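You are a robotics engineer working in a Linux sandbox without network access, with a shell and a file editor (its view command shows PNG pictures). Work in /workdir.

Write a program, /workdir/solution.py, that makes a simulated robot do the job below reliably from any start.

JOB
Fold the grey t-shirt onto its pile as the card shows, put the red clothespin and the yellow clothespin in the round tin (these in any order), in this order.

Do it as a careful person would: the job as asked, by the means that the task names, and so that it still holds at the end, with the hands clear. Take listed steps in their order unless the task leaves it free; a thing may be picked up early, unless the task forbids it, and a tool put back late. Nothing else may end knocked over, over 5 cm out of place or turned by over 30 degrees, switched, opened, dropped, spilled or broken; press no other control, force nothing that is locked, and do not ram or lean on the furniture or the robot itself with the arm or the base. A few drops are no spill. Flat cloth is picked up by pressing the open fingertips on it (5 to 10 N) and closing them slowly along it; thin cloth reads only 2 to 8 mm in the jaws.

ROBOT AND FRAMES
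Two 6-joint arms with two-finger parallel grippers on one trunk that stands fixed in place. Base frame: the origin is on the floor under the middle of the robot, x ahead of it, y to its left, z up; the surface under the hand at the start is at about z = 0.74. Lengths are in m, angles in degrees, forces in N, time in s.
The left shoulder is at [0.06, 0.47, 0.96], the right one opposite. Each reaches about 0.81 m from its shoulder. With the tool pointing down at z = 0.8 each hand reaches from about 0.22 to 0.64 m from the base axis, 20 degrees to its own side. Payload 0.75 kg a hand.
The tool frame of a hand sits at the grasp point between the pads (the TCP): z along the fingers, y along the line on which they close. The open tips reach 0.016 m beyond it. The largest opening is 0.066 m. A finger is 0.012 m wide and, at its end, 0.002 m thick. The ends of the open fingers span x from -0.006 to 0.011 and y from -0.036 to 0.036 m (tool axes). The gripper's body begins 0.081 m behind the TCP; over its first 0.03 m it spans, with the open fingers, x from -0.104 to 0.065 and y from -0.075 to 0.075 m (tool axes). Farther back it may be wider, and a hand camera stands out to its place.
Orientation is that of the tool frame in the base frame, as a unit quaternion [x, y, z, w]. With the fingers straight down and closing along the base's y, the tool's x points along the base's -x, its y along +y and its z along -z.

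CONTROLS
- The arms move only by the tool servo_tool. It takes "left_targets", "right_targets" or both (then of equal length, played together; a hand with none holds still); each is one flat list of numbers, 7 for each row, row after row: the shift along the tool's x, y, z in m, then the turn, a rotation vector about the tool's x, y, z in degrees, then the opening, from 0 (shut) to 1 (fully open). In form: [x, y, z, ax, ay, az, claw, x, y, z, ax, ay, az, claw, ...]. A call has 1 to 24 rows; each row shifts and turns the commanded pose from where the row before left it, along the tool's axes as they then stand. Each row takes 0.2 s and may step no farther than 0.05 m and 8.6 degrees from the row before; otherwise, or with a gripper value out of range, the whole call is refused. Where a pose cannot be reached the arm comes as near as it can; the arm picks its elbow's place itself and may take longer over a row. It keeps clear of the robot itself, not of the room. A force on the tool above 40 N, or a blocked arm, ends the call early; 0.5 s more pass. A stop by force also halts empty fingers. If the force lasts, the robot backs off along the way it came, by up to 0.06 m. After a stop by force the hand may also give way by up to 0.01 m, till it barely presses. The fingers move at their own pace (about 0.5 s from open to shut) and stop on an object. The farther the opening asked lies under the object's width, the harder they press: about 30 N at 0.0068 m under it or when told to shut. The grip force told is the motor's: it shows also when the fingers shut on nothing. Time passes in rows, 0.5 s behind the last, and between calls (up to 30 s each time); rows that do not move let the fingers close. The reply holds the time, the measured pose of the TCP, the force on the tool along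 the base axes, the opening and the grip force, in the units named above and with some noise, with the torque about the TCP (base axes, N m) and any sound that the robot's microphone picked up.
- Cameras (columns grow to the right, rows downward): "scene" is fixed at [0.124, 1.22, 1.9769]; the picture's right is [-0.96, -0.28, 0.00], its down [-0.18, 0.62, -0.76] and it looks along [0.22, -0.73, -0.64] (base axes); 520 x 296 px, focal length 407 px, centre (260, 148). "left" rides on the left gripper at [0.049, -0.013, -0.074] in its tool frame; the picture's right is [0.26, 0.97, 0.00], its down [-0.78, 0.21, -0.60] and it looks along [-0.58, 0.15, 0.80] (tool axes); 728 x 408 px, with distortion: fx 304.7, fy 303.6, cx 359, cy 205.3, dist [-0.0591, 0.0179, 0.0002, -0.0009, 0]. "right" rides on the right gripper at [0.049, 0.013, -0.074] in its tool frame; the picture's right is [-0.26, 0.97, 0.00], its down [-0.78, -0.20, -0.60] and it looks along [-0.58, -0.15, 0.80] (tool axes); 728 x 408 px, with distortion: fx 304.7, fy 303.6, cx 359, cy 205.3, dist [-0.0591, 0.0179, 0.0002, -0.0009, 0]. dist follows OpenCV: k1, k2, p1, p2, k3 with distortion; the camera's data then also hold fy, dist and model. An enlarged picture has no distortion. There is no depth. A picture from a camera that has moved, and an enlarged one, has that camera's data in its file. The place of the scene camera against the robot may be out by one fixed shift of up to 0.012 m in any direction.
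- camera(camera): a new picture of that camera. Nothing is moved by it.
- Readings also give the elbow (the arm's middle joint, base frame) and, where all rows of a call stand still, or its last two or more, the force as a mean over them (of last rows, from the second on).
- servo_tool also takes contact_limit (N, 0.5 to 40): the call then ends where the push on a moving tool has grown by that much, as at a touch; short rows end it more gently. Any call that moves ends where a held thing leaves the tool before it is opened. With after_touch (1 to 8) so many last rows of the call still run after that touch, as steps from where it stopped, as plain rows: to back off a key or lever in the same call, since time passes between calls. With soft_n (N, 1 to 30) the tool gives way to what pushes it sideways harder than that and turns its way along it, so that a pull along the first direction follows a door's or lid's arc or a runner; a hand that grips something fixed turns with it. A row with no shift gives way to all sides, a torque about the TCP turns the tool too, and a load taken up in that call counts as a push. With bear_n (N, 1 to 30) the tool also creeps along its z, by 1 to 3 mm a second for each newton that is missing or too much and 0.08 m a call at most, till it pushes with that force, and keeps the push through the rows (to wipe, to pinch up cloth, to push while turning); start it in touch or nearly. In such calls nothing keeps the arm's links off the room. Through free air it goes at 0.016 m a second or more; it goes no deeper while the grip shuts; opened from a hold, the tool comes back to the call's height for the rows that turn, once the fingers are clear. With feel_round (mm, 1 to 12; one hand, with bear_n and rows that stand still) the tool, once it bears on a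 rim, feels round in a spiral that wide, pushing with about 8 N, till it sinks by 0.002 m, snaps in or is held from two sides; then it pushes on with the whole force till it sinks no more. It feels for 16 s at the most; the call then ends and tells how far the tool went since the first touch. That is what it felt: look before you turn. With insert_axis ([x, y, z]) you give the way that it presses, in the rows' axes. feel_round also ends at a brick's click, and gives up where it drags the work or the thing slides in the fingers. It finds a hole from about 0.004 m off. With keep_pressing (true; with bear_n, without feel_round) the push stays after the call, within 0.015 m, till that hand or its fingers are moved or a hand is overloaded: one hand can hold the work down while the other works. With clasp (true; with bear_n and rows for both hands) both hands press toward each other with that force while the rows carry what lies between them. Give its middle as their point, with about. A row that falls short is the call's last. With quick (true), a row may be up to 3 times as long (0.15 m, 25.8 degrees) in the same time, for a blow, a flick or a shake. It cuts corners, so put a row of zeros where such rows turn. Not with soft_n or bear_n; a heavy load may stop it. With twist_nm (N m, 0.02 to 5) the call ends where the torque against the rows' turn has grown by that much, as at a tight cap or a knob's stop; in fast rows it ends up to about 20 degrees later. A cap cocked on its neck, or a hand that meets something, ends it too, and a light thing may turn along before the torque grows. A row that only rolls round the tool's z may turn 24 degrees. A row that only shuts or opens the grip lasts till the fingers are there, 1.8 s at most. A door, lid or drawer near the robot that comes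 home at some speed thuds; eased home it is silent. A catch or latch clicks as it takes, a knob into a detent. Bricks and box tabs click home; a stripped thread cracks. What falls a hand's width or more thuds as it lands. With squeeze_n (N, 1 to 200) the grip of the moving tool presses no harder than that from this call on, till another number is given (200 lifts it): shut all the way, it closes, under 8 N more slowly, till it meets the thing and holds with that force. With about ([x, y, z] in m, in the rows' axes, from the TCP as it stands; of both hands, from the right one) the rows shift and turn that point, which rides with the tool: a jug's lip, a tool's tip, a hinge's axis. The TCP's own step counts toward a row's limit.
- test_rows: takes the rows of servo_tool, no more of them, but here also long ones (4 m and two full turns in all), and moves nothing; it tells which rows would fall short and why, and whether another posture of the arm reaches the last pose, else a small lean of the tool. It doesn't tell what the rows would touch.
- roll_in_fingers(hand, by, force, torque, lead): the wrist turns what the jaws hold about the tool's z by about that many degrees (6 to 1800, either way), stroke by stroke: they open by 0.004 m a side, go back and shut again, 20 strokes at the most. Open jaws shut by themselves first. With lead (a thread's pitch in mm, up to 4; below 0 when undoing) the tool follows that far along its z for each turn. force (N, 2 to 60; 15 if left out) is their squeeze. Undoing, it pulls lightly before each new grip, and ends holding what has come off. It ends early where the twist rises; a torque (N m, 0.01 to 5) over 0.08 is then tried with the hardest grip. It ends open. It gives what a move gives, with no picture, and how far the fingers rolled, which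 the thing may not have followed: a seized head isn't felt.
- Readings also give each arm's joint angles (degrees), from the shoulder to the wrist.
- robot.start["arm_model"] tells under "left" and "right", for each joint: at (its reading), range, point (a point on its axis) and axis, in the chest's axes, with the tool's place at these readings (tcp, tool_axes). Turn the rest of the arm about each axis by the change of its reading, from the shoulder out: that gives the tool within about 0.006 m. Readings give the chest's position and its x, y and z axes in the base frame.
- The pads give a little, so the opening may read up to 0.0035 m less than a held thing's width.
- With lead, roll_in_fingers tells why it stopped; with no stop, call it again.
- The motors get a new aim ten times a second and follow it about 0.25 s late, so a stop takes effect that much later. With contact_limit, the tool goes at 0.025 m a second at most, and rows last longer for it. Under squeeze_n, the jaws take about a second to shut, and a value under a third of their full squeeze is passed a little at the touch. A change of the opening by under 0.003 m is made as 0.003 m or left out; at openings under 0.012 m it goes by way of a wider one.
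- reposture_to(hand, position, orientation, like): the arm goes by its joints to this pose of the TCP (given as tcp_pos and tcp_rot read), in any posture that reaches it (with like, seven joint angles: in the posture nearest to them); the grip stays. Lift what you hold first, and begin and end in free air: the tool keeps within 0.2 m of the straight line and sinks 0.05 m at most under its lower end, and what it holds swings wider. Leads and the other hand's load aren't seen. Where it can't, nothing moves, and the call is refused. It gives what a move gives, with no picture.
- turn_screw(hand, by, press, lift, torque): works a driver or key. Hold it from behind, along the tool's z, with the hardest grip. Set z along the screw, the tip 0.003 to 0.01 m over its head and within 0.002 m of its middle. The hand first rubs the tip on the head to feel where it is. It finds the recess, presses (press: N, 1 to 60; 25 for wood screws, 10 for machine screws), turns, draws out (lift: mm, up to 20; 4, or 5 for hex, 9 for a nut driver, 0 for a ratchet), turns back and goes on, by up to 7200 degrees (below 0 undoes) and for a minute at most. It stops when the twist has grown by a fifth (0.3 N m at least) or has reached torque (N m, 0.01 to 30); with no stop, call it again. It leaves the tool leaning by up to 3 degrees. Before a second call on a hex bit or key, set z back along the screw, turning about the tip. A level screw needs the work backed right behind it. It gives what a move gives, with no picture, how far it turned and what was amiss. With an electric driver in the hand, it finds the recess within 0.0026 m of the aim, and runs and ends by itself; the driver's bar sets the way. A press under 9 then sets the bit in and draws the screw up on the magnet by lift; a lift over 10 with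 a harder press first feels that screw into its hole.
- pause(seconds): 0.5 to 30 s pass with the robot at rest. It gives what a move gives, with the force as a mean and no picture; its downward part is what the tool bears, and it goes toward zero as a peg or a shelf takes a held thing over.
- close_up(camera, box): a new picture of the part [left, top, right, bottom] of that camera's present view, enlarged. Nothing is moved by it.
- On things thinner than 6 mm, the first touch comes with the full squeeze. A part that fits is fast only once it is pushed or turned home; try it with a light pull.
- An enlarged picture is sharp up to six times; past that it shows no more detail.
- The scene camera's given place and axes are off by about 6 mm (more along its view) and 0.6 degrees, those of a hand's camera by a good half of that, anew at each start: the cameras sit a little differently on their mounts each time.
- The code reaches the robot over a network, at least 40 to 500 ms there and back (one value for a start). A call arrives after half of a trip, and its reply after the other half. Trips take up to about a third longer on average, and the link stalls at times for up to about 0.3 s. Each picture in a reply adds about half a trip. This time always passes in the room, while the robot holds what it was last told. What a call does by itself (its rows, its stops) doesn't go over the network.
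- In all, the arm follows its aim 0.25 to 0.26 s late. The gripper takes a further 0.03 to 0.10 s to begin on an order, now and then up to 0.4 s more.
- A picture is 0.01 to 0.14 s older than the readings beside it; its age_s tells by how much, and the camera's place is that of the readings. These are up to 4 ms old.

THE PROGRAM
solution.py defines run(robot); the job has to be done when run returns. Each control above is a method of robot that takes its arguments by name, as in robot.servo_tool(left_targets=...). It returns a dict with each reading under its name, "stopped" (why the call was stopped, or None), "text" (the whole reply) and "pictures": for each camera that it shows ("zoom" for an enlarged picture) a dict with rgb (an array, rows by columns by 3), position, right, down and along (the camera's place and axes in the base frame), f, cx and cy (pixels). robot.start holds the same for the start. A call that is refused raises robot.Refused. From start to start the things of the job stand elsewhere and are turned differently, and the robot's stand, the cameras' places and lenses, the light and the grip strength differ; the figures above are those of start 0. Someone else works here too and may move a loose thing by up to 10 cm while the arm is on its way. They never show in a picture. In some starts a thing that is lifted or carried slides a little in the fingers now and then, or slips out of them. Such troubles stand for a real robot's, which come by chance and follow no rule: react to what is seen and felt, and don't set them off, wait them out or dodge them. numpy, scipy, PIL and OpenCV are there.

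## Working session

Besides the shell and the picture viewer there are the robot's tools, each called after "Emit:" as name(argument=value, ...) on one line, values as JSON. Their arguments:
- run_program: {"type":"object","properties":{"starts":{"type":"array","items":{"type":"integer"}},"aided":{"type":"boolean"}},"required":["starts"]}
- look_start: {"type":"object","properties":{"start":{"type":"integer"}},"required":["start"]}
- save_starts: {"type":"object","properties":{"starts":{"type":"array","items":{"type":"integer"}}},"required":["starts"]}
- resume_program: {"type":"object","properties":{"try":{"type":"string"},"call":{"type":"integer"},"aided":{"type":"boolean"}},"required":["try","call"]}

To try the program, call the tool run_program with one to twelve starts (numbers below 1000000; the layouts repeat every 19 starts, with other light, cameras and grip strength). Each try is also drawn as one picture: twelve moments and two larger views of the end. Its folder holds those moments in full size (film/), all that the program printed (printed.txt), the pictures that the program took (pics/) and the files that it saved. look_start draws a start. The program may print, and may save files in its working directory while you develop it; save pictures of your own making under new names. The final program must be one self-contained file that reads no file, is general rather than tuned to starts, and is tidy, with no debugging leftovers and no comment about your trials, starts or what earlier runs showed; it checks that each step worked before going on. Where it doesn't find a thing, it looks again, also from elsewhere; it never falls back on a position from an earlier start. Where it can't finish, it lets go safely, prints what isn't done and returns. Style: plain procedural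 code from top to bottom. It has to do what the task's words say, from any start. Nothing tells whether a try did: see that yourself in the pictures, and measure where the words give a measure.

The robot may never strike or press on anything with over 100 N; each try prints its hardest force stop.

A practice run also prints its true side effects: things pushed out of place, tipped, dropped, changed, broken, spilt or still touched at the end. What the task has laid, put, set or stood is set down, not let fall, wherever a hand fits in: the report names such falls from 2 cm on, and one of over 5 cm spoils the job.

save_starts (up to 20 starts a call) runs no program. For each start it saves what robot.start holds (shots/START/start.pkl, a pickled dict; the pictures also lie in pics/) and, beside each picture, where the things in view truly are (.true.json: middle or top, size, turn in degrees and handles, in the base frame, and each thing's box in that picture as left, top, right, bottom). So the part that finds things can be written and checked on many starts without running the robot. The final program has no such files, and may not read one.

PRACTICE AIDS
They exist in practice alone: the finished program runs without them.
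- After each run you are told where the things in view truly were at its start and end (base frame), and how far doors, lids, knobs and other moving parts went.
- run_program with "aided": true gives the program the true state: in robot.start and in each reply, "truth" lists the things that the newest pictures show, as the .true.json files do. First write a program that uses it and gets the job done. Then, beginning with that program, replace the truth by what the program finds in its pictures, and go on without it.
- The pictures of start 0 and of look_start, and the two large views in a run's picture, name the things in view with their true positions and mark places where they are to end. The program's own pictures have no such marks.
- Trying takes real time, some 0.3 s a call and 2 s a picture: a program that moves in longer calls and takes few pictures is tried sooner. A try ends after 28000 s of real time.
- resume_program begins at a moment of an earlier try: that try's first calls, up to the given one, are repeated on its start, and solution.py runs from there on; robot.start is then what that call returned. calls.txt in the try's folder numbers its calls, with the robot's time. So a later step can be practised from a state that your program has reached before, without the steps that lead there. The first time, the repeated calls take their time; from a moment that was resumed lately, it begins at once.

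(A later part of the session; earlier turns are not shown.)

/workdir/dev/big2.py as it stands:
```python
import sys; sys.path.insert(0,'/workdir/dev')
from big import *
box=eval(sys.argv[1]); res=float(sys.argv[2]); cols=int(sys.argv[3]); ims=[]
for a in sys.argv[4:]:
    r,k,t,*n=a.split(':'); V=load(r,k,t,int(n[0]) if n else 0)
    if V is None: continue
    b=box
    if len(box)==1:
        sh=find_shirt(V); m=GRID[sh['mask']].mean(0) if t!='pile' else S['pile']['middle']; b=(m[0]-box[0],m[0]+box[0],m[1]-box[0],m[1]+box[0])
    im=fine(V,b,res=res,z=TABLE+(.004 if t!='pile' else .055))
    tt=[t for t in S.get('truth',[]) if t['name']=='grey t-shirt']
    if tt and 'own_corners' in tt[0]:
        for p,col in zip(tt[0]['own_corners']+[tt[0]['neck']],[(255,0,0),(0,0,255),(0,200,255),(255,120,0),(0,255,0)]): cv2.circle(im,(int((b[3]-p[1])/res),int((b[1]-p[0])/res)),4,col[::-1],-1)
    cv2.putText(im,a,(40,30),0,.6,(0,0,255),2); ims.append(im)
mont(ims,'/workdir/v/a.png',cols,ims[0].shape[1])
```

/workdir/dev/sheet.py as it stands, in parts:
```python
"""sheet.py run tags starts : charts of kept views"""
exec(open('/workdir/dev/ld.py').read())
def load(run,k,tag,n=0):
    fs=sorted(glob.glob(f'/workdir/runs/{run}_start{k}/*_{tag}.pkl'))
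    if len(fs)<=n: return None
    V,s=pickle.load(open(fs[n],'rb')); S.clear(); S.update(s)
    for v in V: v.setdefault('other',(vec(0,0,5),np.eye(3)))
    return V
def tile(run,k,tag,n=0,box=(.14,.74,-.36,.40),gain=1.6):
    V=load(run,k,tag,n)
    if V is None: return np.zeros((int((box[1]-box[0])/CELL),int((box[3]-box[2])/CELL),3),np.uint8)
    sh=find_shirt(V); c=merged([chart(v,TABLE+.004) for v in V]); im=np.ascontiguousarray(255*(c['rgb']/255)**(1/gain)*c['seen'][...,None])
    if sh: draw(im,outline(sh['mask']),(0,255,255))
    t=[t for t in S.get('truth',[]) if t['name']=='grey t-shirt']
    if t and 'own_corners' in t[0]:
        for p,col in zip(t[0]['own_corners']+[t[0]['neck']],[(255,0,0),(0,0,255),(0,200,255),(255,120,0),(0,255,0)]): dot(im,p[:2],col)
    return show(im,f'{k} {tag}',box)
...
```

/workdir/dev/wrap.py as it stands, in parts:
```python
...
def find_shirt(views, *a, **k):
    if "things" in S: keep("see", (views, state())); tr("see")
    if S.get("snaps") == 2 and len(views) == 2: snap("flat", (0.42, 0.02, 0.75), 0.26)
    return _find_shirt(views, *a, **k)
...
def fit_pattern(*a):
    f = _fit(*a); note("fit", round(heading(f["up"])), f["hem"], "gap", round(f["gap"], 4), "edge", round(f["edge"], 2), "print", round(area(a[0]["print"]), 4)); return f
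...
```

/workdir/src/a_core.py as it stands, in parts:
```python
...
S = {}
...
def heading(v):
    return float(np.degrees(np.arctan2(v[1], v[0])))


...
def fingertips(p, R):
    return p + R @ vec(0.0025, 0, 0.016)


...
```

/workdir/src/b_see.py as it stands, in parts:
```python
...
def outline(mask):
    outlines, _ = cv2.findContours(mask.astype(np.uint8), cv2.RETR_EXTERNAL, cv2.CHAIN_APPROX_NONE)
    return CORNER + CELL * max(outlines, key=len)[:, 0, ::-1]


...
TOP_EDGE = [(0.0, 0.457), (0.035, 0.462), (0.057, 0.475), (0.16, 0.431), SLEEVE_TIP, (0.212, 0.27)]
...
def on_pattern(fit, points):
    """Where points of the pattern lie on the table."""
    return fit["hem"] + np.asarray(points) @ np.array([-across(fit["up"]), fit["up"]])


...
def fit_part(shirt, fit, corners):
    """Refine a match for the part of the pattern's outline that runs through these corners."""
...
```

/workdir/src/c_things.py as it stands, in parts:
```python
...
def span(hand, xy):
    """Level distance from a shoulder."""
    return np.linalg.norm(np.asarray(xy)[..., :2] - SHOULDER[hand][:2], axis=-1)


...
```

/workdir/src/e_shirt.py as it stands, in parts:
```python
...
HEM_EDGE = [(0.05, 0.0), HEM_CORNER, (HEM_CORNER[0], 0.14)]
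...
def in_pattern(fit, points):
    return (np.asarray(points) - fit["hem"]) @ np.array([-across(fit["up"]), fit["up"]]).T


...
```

View /workdir/v/a.png

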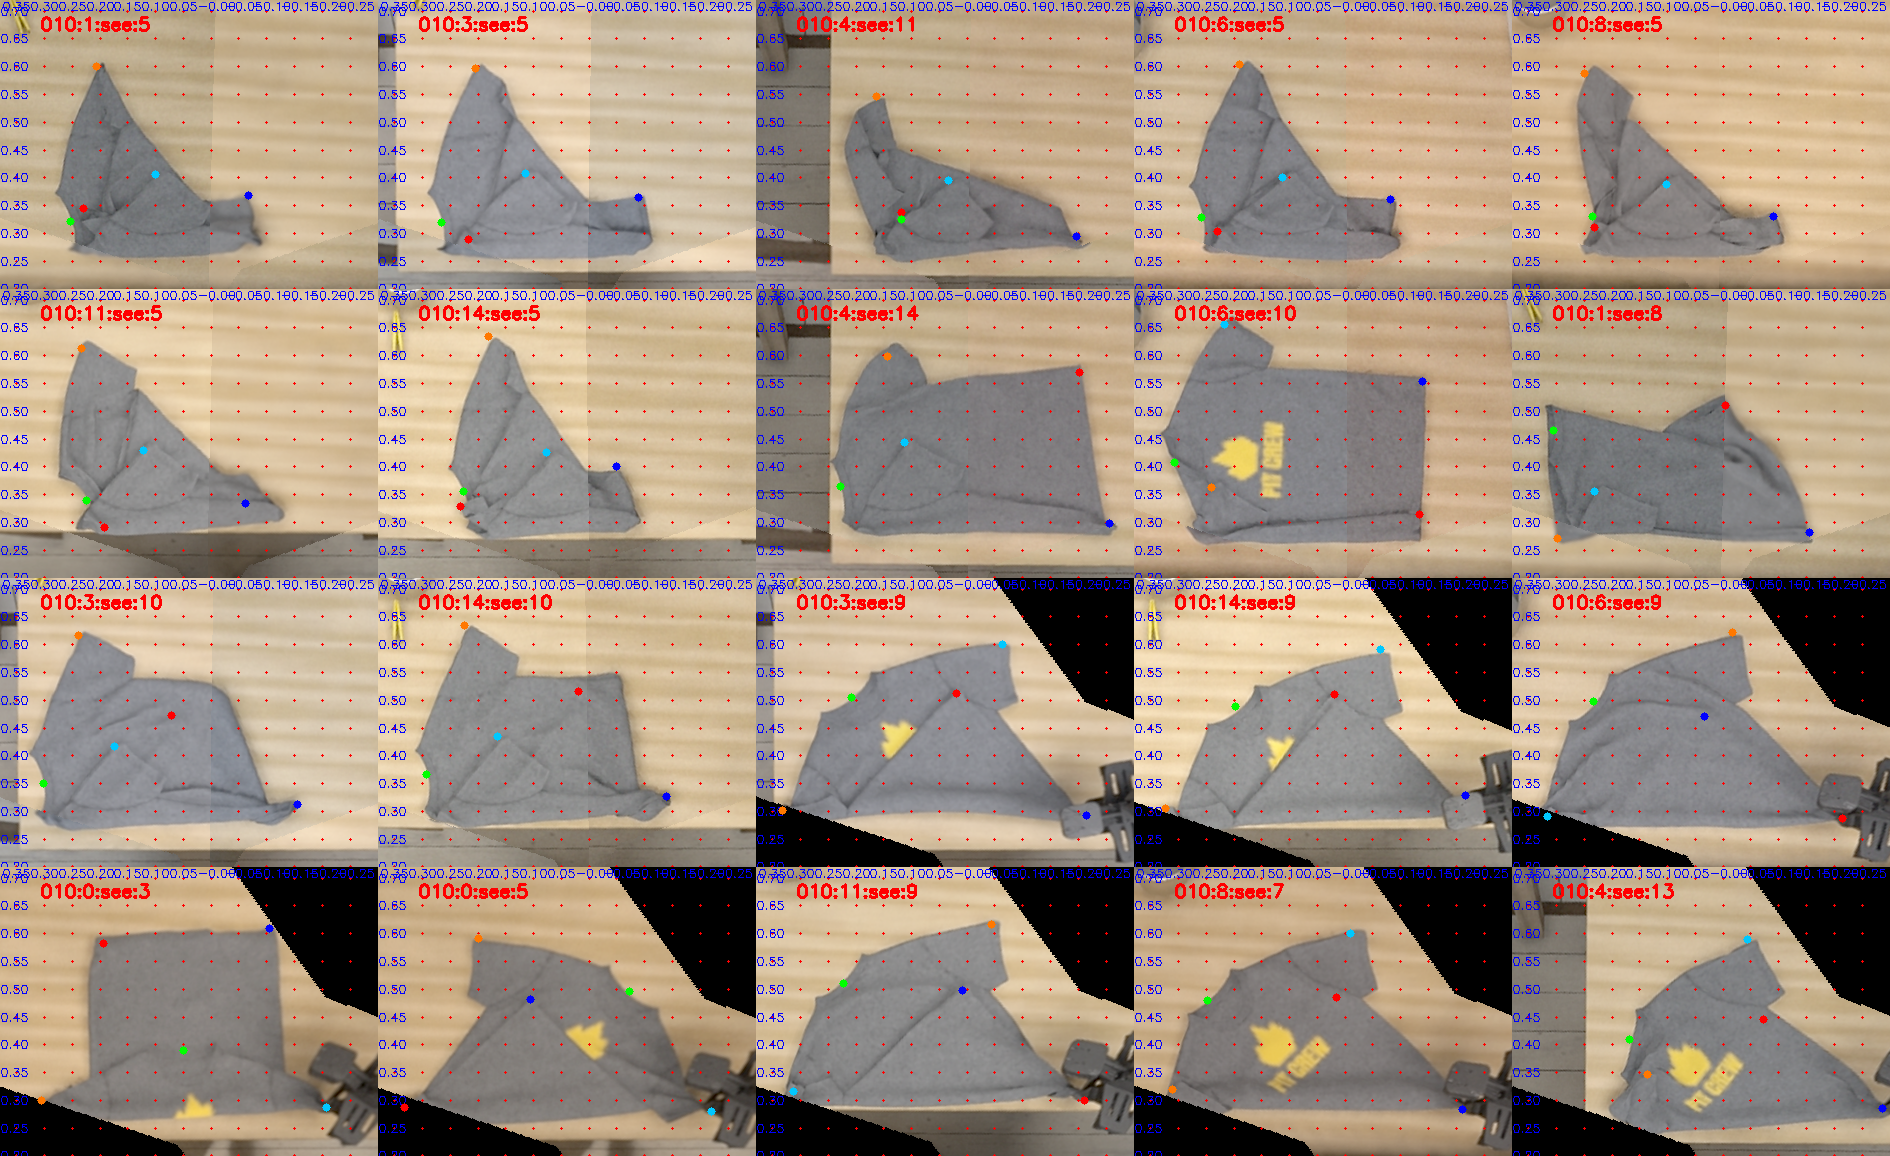

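```bash
cd /workdir
cat > dev/t_off.py <<'E'
import sys; sys.path.insert(0,'/workdir/dev')
from sheet import *
for k,ns in ((7,(6,7)),(18,(5,6)),(8,(9,10)),(6,(11,)),(4,(15,16)),(15,(5,6,7))):
    for n in ns:
        V=load('010',k,'see',n); sh=find_shirt(V); fit=fit_pattern(sh,range(70,115,2),S['spot'][0]+.08)
        o=outline(sh['mask']); r=[]
        for part,(a,b) in ((TOP_EDGE,(.36,.41)),(HEM_EDGE,(.02,.07))):
            f=fit_part(sh,fit,part); s,al=in_pattern(f,o).T; m=(s<0)&(al>a)&(al<b); r+= [np.median(s[m]),heading(f['up']),f['gap']]
        t=[t for t in S['truth'] if t['name']=='grey t-shirt'][0]
        print(k,n,np.round(r,3),t['top_z'])
# where the loose hem corner lies in diagonal lays
for k,n in ((1,4),(3,4),(4,4),(4,10),(6,4),(7,4),(8,4),(11,4),(14,4),(15,3),(18,3),(3,9),(14,9),(6,9),(11,9),(8,7),(4,13),(1,7)):
    V=load('010',k,'see',n); sh=find_shirt(V); fit=fit_pattern(sh,range(27,64,3),S['spot'][0]+.1); f=fit_part(sh,fit,TOP_EDGE)
    t=[t for t in S['truth'] if t['name']=='grey t-shirt'][0]
    print(k,n,round(heading(f['up'])),round(f['gap'],3),np.round(in_pattern(f,np.array(t['own_corners'])[:,:2]),2).tolist(),'hand',np.round(in_pattern(f,fingertips(*V[0]['other'])[:2]),2),'span',np.round([span('left',on_pattern(f,p)) for p in ((.104,.432),(.18,.395),(.24,.365))],3))
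E
python dev/t_off.py; grep -B1 -A3 "fit 42" runs/010_start11/notes.txt | cut -c1-220 | sed -n 1,10p
```

```text
7 6 [-0.081 89.099  0.004 -0.096 90.705  0.001] 0.765
7 7 [-0.078 89.525  0.003 -0.099 89.694  0.002] 0.769
18 5 [-0.094 88.667  0.005 -0.098 90.849  0.001] 0.762
18 6 [-0.094 90.608  0.005 -0.102 89.552  0.003] 0.767
8 9 [-0.075 88.099  0.004 -0.095 91.993  0.002] 0.767
8 10 [-0.078 85.342  0.003 -0.094 92.379  0.003] 0.771
6 11 [-0.074 89.639  0.01  -0.097 91.248  0.001] 0.765
4 15 [-0.066 90.487  0.006 -0.089 89.671  0.002] 0.764
4 16 [-0.069 85.981  0.007 -0.083 89.065  0.002] 0.774
15 5 [-0.075 85.251  0.004 -0.073 91.119  0.002] 0.775
15 6 [-0.066 85.594  0.004 -0.1   94.79   0.002] 0.776
15 7 [-0.052 86.933  0.004 -0.095 98.204  0.004] 0.775
1 4 32 0.015 [[0.1, 0.5], [0.25, 0.22], [0.26, 0.37], [-0.23, 0.4]] hand [0.18 0.18] span [0.623 0.694 0.752]
3 4 34 0.005 [[0.11, 0.43], [0.21, 0.2], [0.26, 0.36], [-0.24, 0.4]] hand [0.17 0.14] span [0.619 0.69  0.748]
4 4 27 0.016 [[0.1, 0.48], [0.27, 0.23], [0.26, 0.4], [-0.2, 0.36]] hand [0.2  0.17] span [0.687 0.757 0.815]
4 10 29 0.01 [[0.17, 0.45], [0.24, 0.13], [0.26, 0.37], [-0.23, 0.4]] hand [0.23 0.14] span [0.66  0.729 0.786]
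6 4 37 0.005 [[0.12, 0.45], [0.22, 0.16], [0.26, 0.37], [-0.2, 0.41]] hand [0.16 0.16] span [0.615 0.689 0.749]
7 4 42 0.006 [[0.14, 0.32], [0.15, -0.0], [0.27, 0.37], [-0.25, 0.37]] hand [0.15 0.01] span [0.624 0.691 0.747]
8 4 30 0.006 [[0.11, 0.47], [0.21, 0.2], [0.25, 0.37], [-0.26, 0.4]] hand [0.19 0.17] span [0.622 0.692 0.749]
11 4 36 0.007 [[0.1, 0.41], [0.18, 0.16], [0.25, 0.36], [-0.24, 0.37]] hand [0.16 0.12] span [0.643 0.713 0.77 ]
14 4 24 0.014 [[0.08, 0.5], [0.23, 0.27], [0.26, 0.38], [-0.23, 0.36]] hand [0.19 0.2 ] span [0.651 0.716 0.77 ]
15 3 43 0.006 [[0.15, 0.31], [0.17, 0.02], [0.27, 0.37], [-0.25, 0.37]] hand [0.14 0.02] span [0.62  0.688 0.745]
18 3 34 0.006 [[0.14, 0.38], [0.21, 0.09], [0.25, 0.36], [-0.25, 0.39]] hand [0.19 0.11] span [0.61  0.678 0.734]
3 9 41 0.005 [[0.15, 0.35], [0.18, 0.03], [0.27, 0.36], [-0.23, 0.39]] hand [0.16 0.04] span [0.609 0.678 0.734]
14 9 43 0.007 [[0.15, 0.37], [0.2, 0.08], [0.27, 0.37], [-0.21, 0.43]] hand [0.17 0.07] span [0.595 0.667 0.726]
6 9 46 0.003 [[0.17, -0.0], [0.13, 0.3], [-0.2, 0.38], [0.27, 0.37]] hand [0.15 0.01] span [0.586 0.656 0.714]
11 9 42 0.008 [[0.18, 0.01], [0.14, 0.31], [-0.2, 0.38], [0.26, 0.36]] hand [0.17 0.04] span [0.61  0.677 0.733]
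8 7 46 0.006 [[0.15, 0.31], [0.17, 0.0], [0.25, 0.37], [-0.17, 0.4]] hand [0.16 0.01] span [0.581 0.652 0.71 ]
4 13 59 0.003 [[0.15, 0.27], [0.13, 0.01], [0.26, 0.37], [-0.04, 0.4]] hand [0.12 0.02] span [0.568 0.65  0.715]
1 7 62 0.008 [[0.19, 0.05], [0.2, 0.0], [0.26, 0.37], [0.17, 0.44]] hand [0.2  0.02] span [0.428 0.509 0.574]
#137 t=312 real=2925 see {'centre': [0.397, 0.068, 0.746], 'corners': [[0.291, -0.211, 0.765], [0.615, -0.054, 0.744], [0.48, 0.274, 0.742], [0.29, 0.324, 0.751]], 'top_z': 0.779, 'own_corners': [[0.299, -0.212, 0.765], 
#137 t=312 real=2925 fit 42 [ 0.1691 -0.0899] gap 0.0034 edge 0.62 print 0.0
#137 t=312 real=2925 pinch (0.6, 6.0, 0.0) real 0 [('left', array([0.5837, 0.0402]), 82, 'lean', 48, 'op', 0.066, 0.1, 'tips', array([0.23  , 0.2133, 1.3547]))]
#137 t=312 real=2925 pinch (0.75, 8.0, 0.0) real 0 [('left', array([0.5837, 0.0402]), 82, 'lean', 48, 'op', 0.066, 0.1, 'tips', array([0.23  , 0.2133, 1.3547]))]
#137 t=312 real=2925 < open_out None
--
#158 t=369 real=3392 see {'centre': [0.409, 0.072, 0.747], 'corners': [[0.294, -0.217, 0.769], [0.623, -0.047, 0.747], [0.48, 0.276, 0.742], [0.289, 0.336, 0.761]], 'top_z': 0.782, 'own_corners': [[0.3, -0.212, 0.772], [
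#158 t=369 real=3392 fit 42 [ 0.1771 -0.0899] gap 0.0039 edge 0.64 print 0.0
#158 t=369 real=3392 pinch (0.6, 6.0, 0.0) real 0 [('left', array([0.5913, 0.0431]), 20, 'lean', 48, 'op', 0.0636, 0.0, 'tips', array([0.2302, 0.2156, 1.3517]))]
#158 t=369 real=3392 pinch (0.75, 8.0, 0.0) real 0 [('left', array([0.5913, 0.0431]), 20, 'lean', 48, 'op', 0.0636, 0.0, 'tips', array([0.2302, 0.2156, 1.3517]))]
```

```bash
cd /workdir && python dev/big2.py "(0.28,0.56,-0.16,0.22)" 0.0008 4 010:0:see:2 010:1:see:3 010:2:see:3 010:3:see:3 010:4:see:3 010:6:see:3 010:7:see:3 010:8:see:3 010:11:see:3 010:14:see:3 010:15:see:2 010:18:see:2; cp v/a.png v/b.png; python dev/big2.py "(0.2,0.68,-0.42,0.3)" 0.0013 3 010:4:see:5 010:4:see:8 010:11:see:10; python - <<'E'
import pickle,glob,re
for k in (0,1,2,3,4,6,7,8,11,14,15,18):
    t=open(f'/workdir/runs/010_start{k}/notes.txt').read().split('> take_tail')[1]
    print(k,[l[l.index('[('):][:70] for l in t.split('\n') if 'pinch' in l][0])
E
```

```text
0 [('right', array([0.4693, 0.021 ]), 148, 'lean', 15, 'op', 0.0032, 27.
1 [('right', array([0.3386, 0.064 ]), 145, 'lean', 6, 'op', 0.0038, 33.2
2 [('right', array([0.4387, 0.042 ]), 153, 'lean', 14, 'op', 0.0033, 23.
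3 [('right', array([0.4132, 0.0395]), -177, 'lean', 11, 'op', 0.0043, 23
4 [('right', array([0.4381, 0.0436]), 160, 'lean', 15, 'op', 0.0034, 33.
6 [('right', array([0.4138, 0.0399]), 176, 'lean', 12, 'op', 0.0082, 11.
7 [('right', array([0.3713, 0.0139]), 155, 'lean', 1, 'op', 0.0025, 32.7
8 [('right', array([0.3755, 0.0419]), 176, 'lean', 4, 'op', 0.0041, 31.7
11 [('right', array([0.4359, 0.0356]), 171, 'lean', 13, 'op', 0.0042, 32.
14 [('right', array([0.3648, 0.0434]), -166, 'lean', 5, 'op', 0.0043, 23.
15 [('right', array([ 0.3639, -0.0184]), 153, 'lean', 2, 'op', 0.0022, 20
18 [('right', array([0.3966, 0.0147]), -160, 'lean', 3, 'op', 0.0048, 32.
```

View /workdir/v/b.png

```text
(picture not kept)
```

View /workdir/v/a.png

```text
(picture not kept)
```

```bash
cd /workdir; python dev/big2.py "(0.22,)" 0.0011 4 010:0:see:1 010:15:see:1 010:18:see:1 010:1:see:2 010:2:see:2 010:3:see:2 010:4:see:2 010:6:see:2 010:7:see:2 010:8:see:2 010:11:see:2 010:14:see:2; for k in 0 1 2 3 4 6 7 8 11 14 15 18; do sed -n '/> take_corner/,/< take_corner/p' runs/010_start$k/notes.txt | grep pinch | head -2 | cut -c1-140 | tail -2; done
```

```text
#68 t=112 real=331 pinch (0.6, 6.0, 0.0) real 153 [('left', array([0.5536, 0.0886]), 12, 'lean', 15, 'op', 0.0032, 30.3, 'tips', array([0.55
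#144 t=332 real=3321 pinch (0.6, 6.0, 0.0) real 86 [('left', array([0.3011, 0.326 ]), 3, 'lean', 1, 'op', 0.0041, 29.9, 'tips', array([0.298
#81 t=142 real=373 pinch (0.6, 6.0, 0.0) real 137 [('right', array([ 0.5066, -0.1433]), 166, 'lean', 1, 'op', 0.0031, 33.2, 'tips', array([ 
#90 t=160 real=544 pinch (0.6, 6.0, 0.0) real 70 [('left', array([0.3881, 0.062 ]), 0, 'lean', 1, 'op', 0.0029, 33.0, 'tips', array([0.3839,
#89 t=164 real=374 pinch (0.6, 6.0, 0.0) real 103 [('right', array([ 0.5324, -0.1558]), 154, 'lean', 2, 'op', 0.0033, 22.9, 'tips', array([ 
#98 t=188 real=634 pinch (0.6, 6.0, 0.0) real 105 [('left', array([0.386 , 0.0724]), -10, 'lean', 1, 'op', 0.0042, 2.3, 'tips', array([0.380
#79 t=148 real=505 pinch (0.6, 6.0, 0.0) real 265 [('right', array([ 0.5915, -0.2223]), 157, 'lean', 2, 'op', 0.0038, 22.8, 'tips', array([ 
#87 t=166 real=660 pinch (0.6, 6.0, 0.0) real 43 [('left', array([0.3861, 0.0664]), 11, 'lean', 1, 'op', 0.0035, 23.0, 'tips', array([0.383 
#80 t=161 real=426 pinch (0.6, 6.0, 0.0) real 156 [('right', array([ 0.5378, -0.2056]), 169, 'lean', 2, 'op', 0.0037, 9.6, 'tips', array([ 0
#87 t=185 real=725 pinch (0.6, 6.0, 0.0) real 187 [('left', array([0.3941, 0.0644]), 11, 'lean', 2, 'op', 0.0031, 33.0, 'tips', array([0.389
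#68 t=113 real=276 pinch (0.6, 6.0, 0.0) real 90 [('right', array([ 0.45  , -0.0799]), 175, 'lean', 2, 'op', 0.0035, 24.5, 'tips', array([ 0
#75 t=133 real=484 pinch (0.6, 6.0, 0.0) real 103 [('left', array([0.3931, 0.0662]), 8, 'lean', 2, 'op', 0.0035, 24.3, 'tips', array([0.387 
#107 t=207 real=553 pinch (0.6, 6.0, 0.0) real 199 [('right', array([ 0.52  , -0.1036]), 169, 'lean', 3, 'op', 0.0034, 32.7, 'tips', array([
#114 t=225 real=686 pinch (0.6, 6.0, 0.0) real 72 [('left', array([0.3908, 0.0645]), 13, 'lean', 2, 'op', 0.0036, 33.1, 'tips', array([0.385
#84 t=158 real=357 pinch (0.6, 6.0, 0.0) real 98 [('right', array([ 0.4144, -0.1037]), 171, 'lean', 2, 'op', 0.0032, 31.9, 'tips', array([ 0
#93 t=183 real=591 pinch (0.6, 6.0, 0.0) real 116 [('left', array([0.3835, 0.058 ]), -1, 'lean', 1, 'op', 0.0041, 3.6, 'tips', array([0.3795
#70 t=134 real=520 pinch (0.6, 6.0, 0.0) real 305 [('right', array([ 0.6055, -0.146 ]), 159, 'lean', 16, 'op', 0.0022, 33.0, 'tips', array([
#77 t=154 real=712 pinch (0.6, 6.0, 0.0) real 93 [('left', array([0.3862, 0.0556]), 22, 'lean', 2, 'op', 0.0036, 32.8, 'tips', array([0.3811
#69 t=116 real=288 pinch (0.6, 6.0, 0.0) real 95 [('right', array([ 0.4674, -0.1138]), 173, 'lean', 2, 'op', 0.0034, 23.0, 'tips', array([ 0
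#78 t=135 real=467 pinch (0.6, 6.0, 0.0) real 82 [('left', array([0.3882, 0.068 ]), 1, 'lean', 1, 'op', 0.0028, 22.8, 'tips', array([0.3824,
#69 t=133 real=338 pinch (0.6, 6.0, 0.0) real 140 [('left', array([ 0.4319, -0.0319]), 5, 'lean', 11, 'op', 0.0031, 21.0, 'tips', array([ 0.
#200 t=512 real=3514 pinch (0.6, 6.0, 0.0) real 76 [('left', array([0.3694, 0.285 ]), -17, 'lean', 1, 'op', 0.005, 3.8, 'tips', array([0.364
#74 t=134 real=292 pinch (0.6, 6.0, 0.0) real 79 [('left', array([ 0.4676, -0.0179]), 24, 'lean', 14, 'op', 0.0032, 32.8, 'tips', array([ 0.
```

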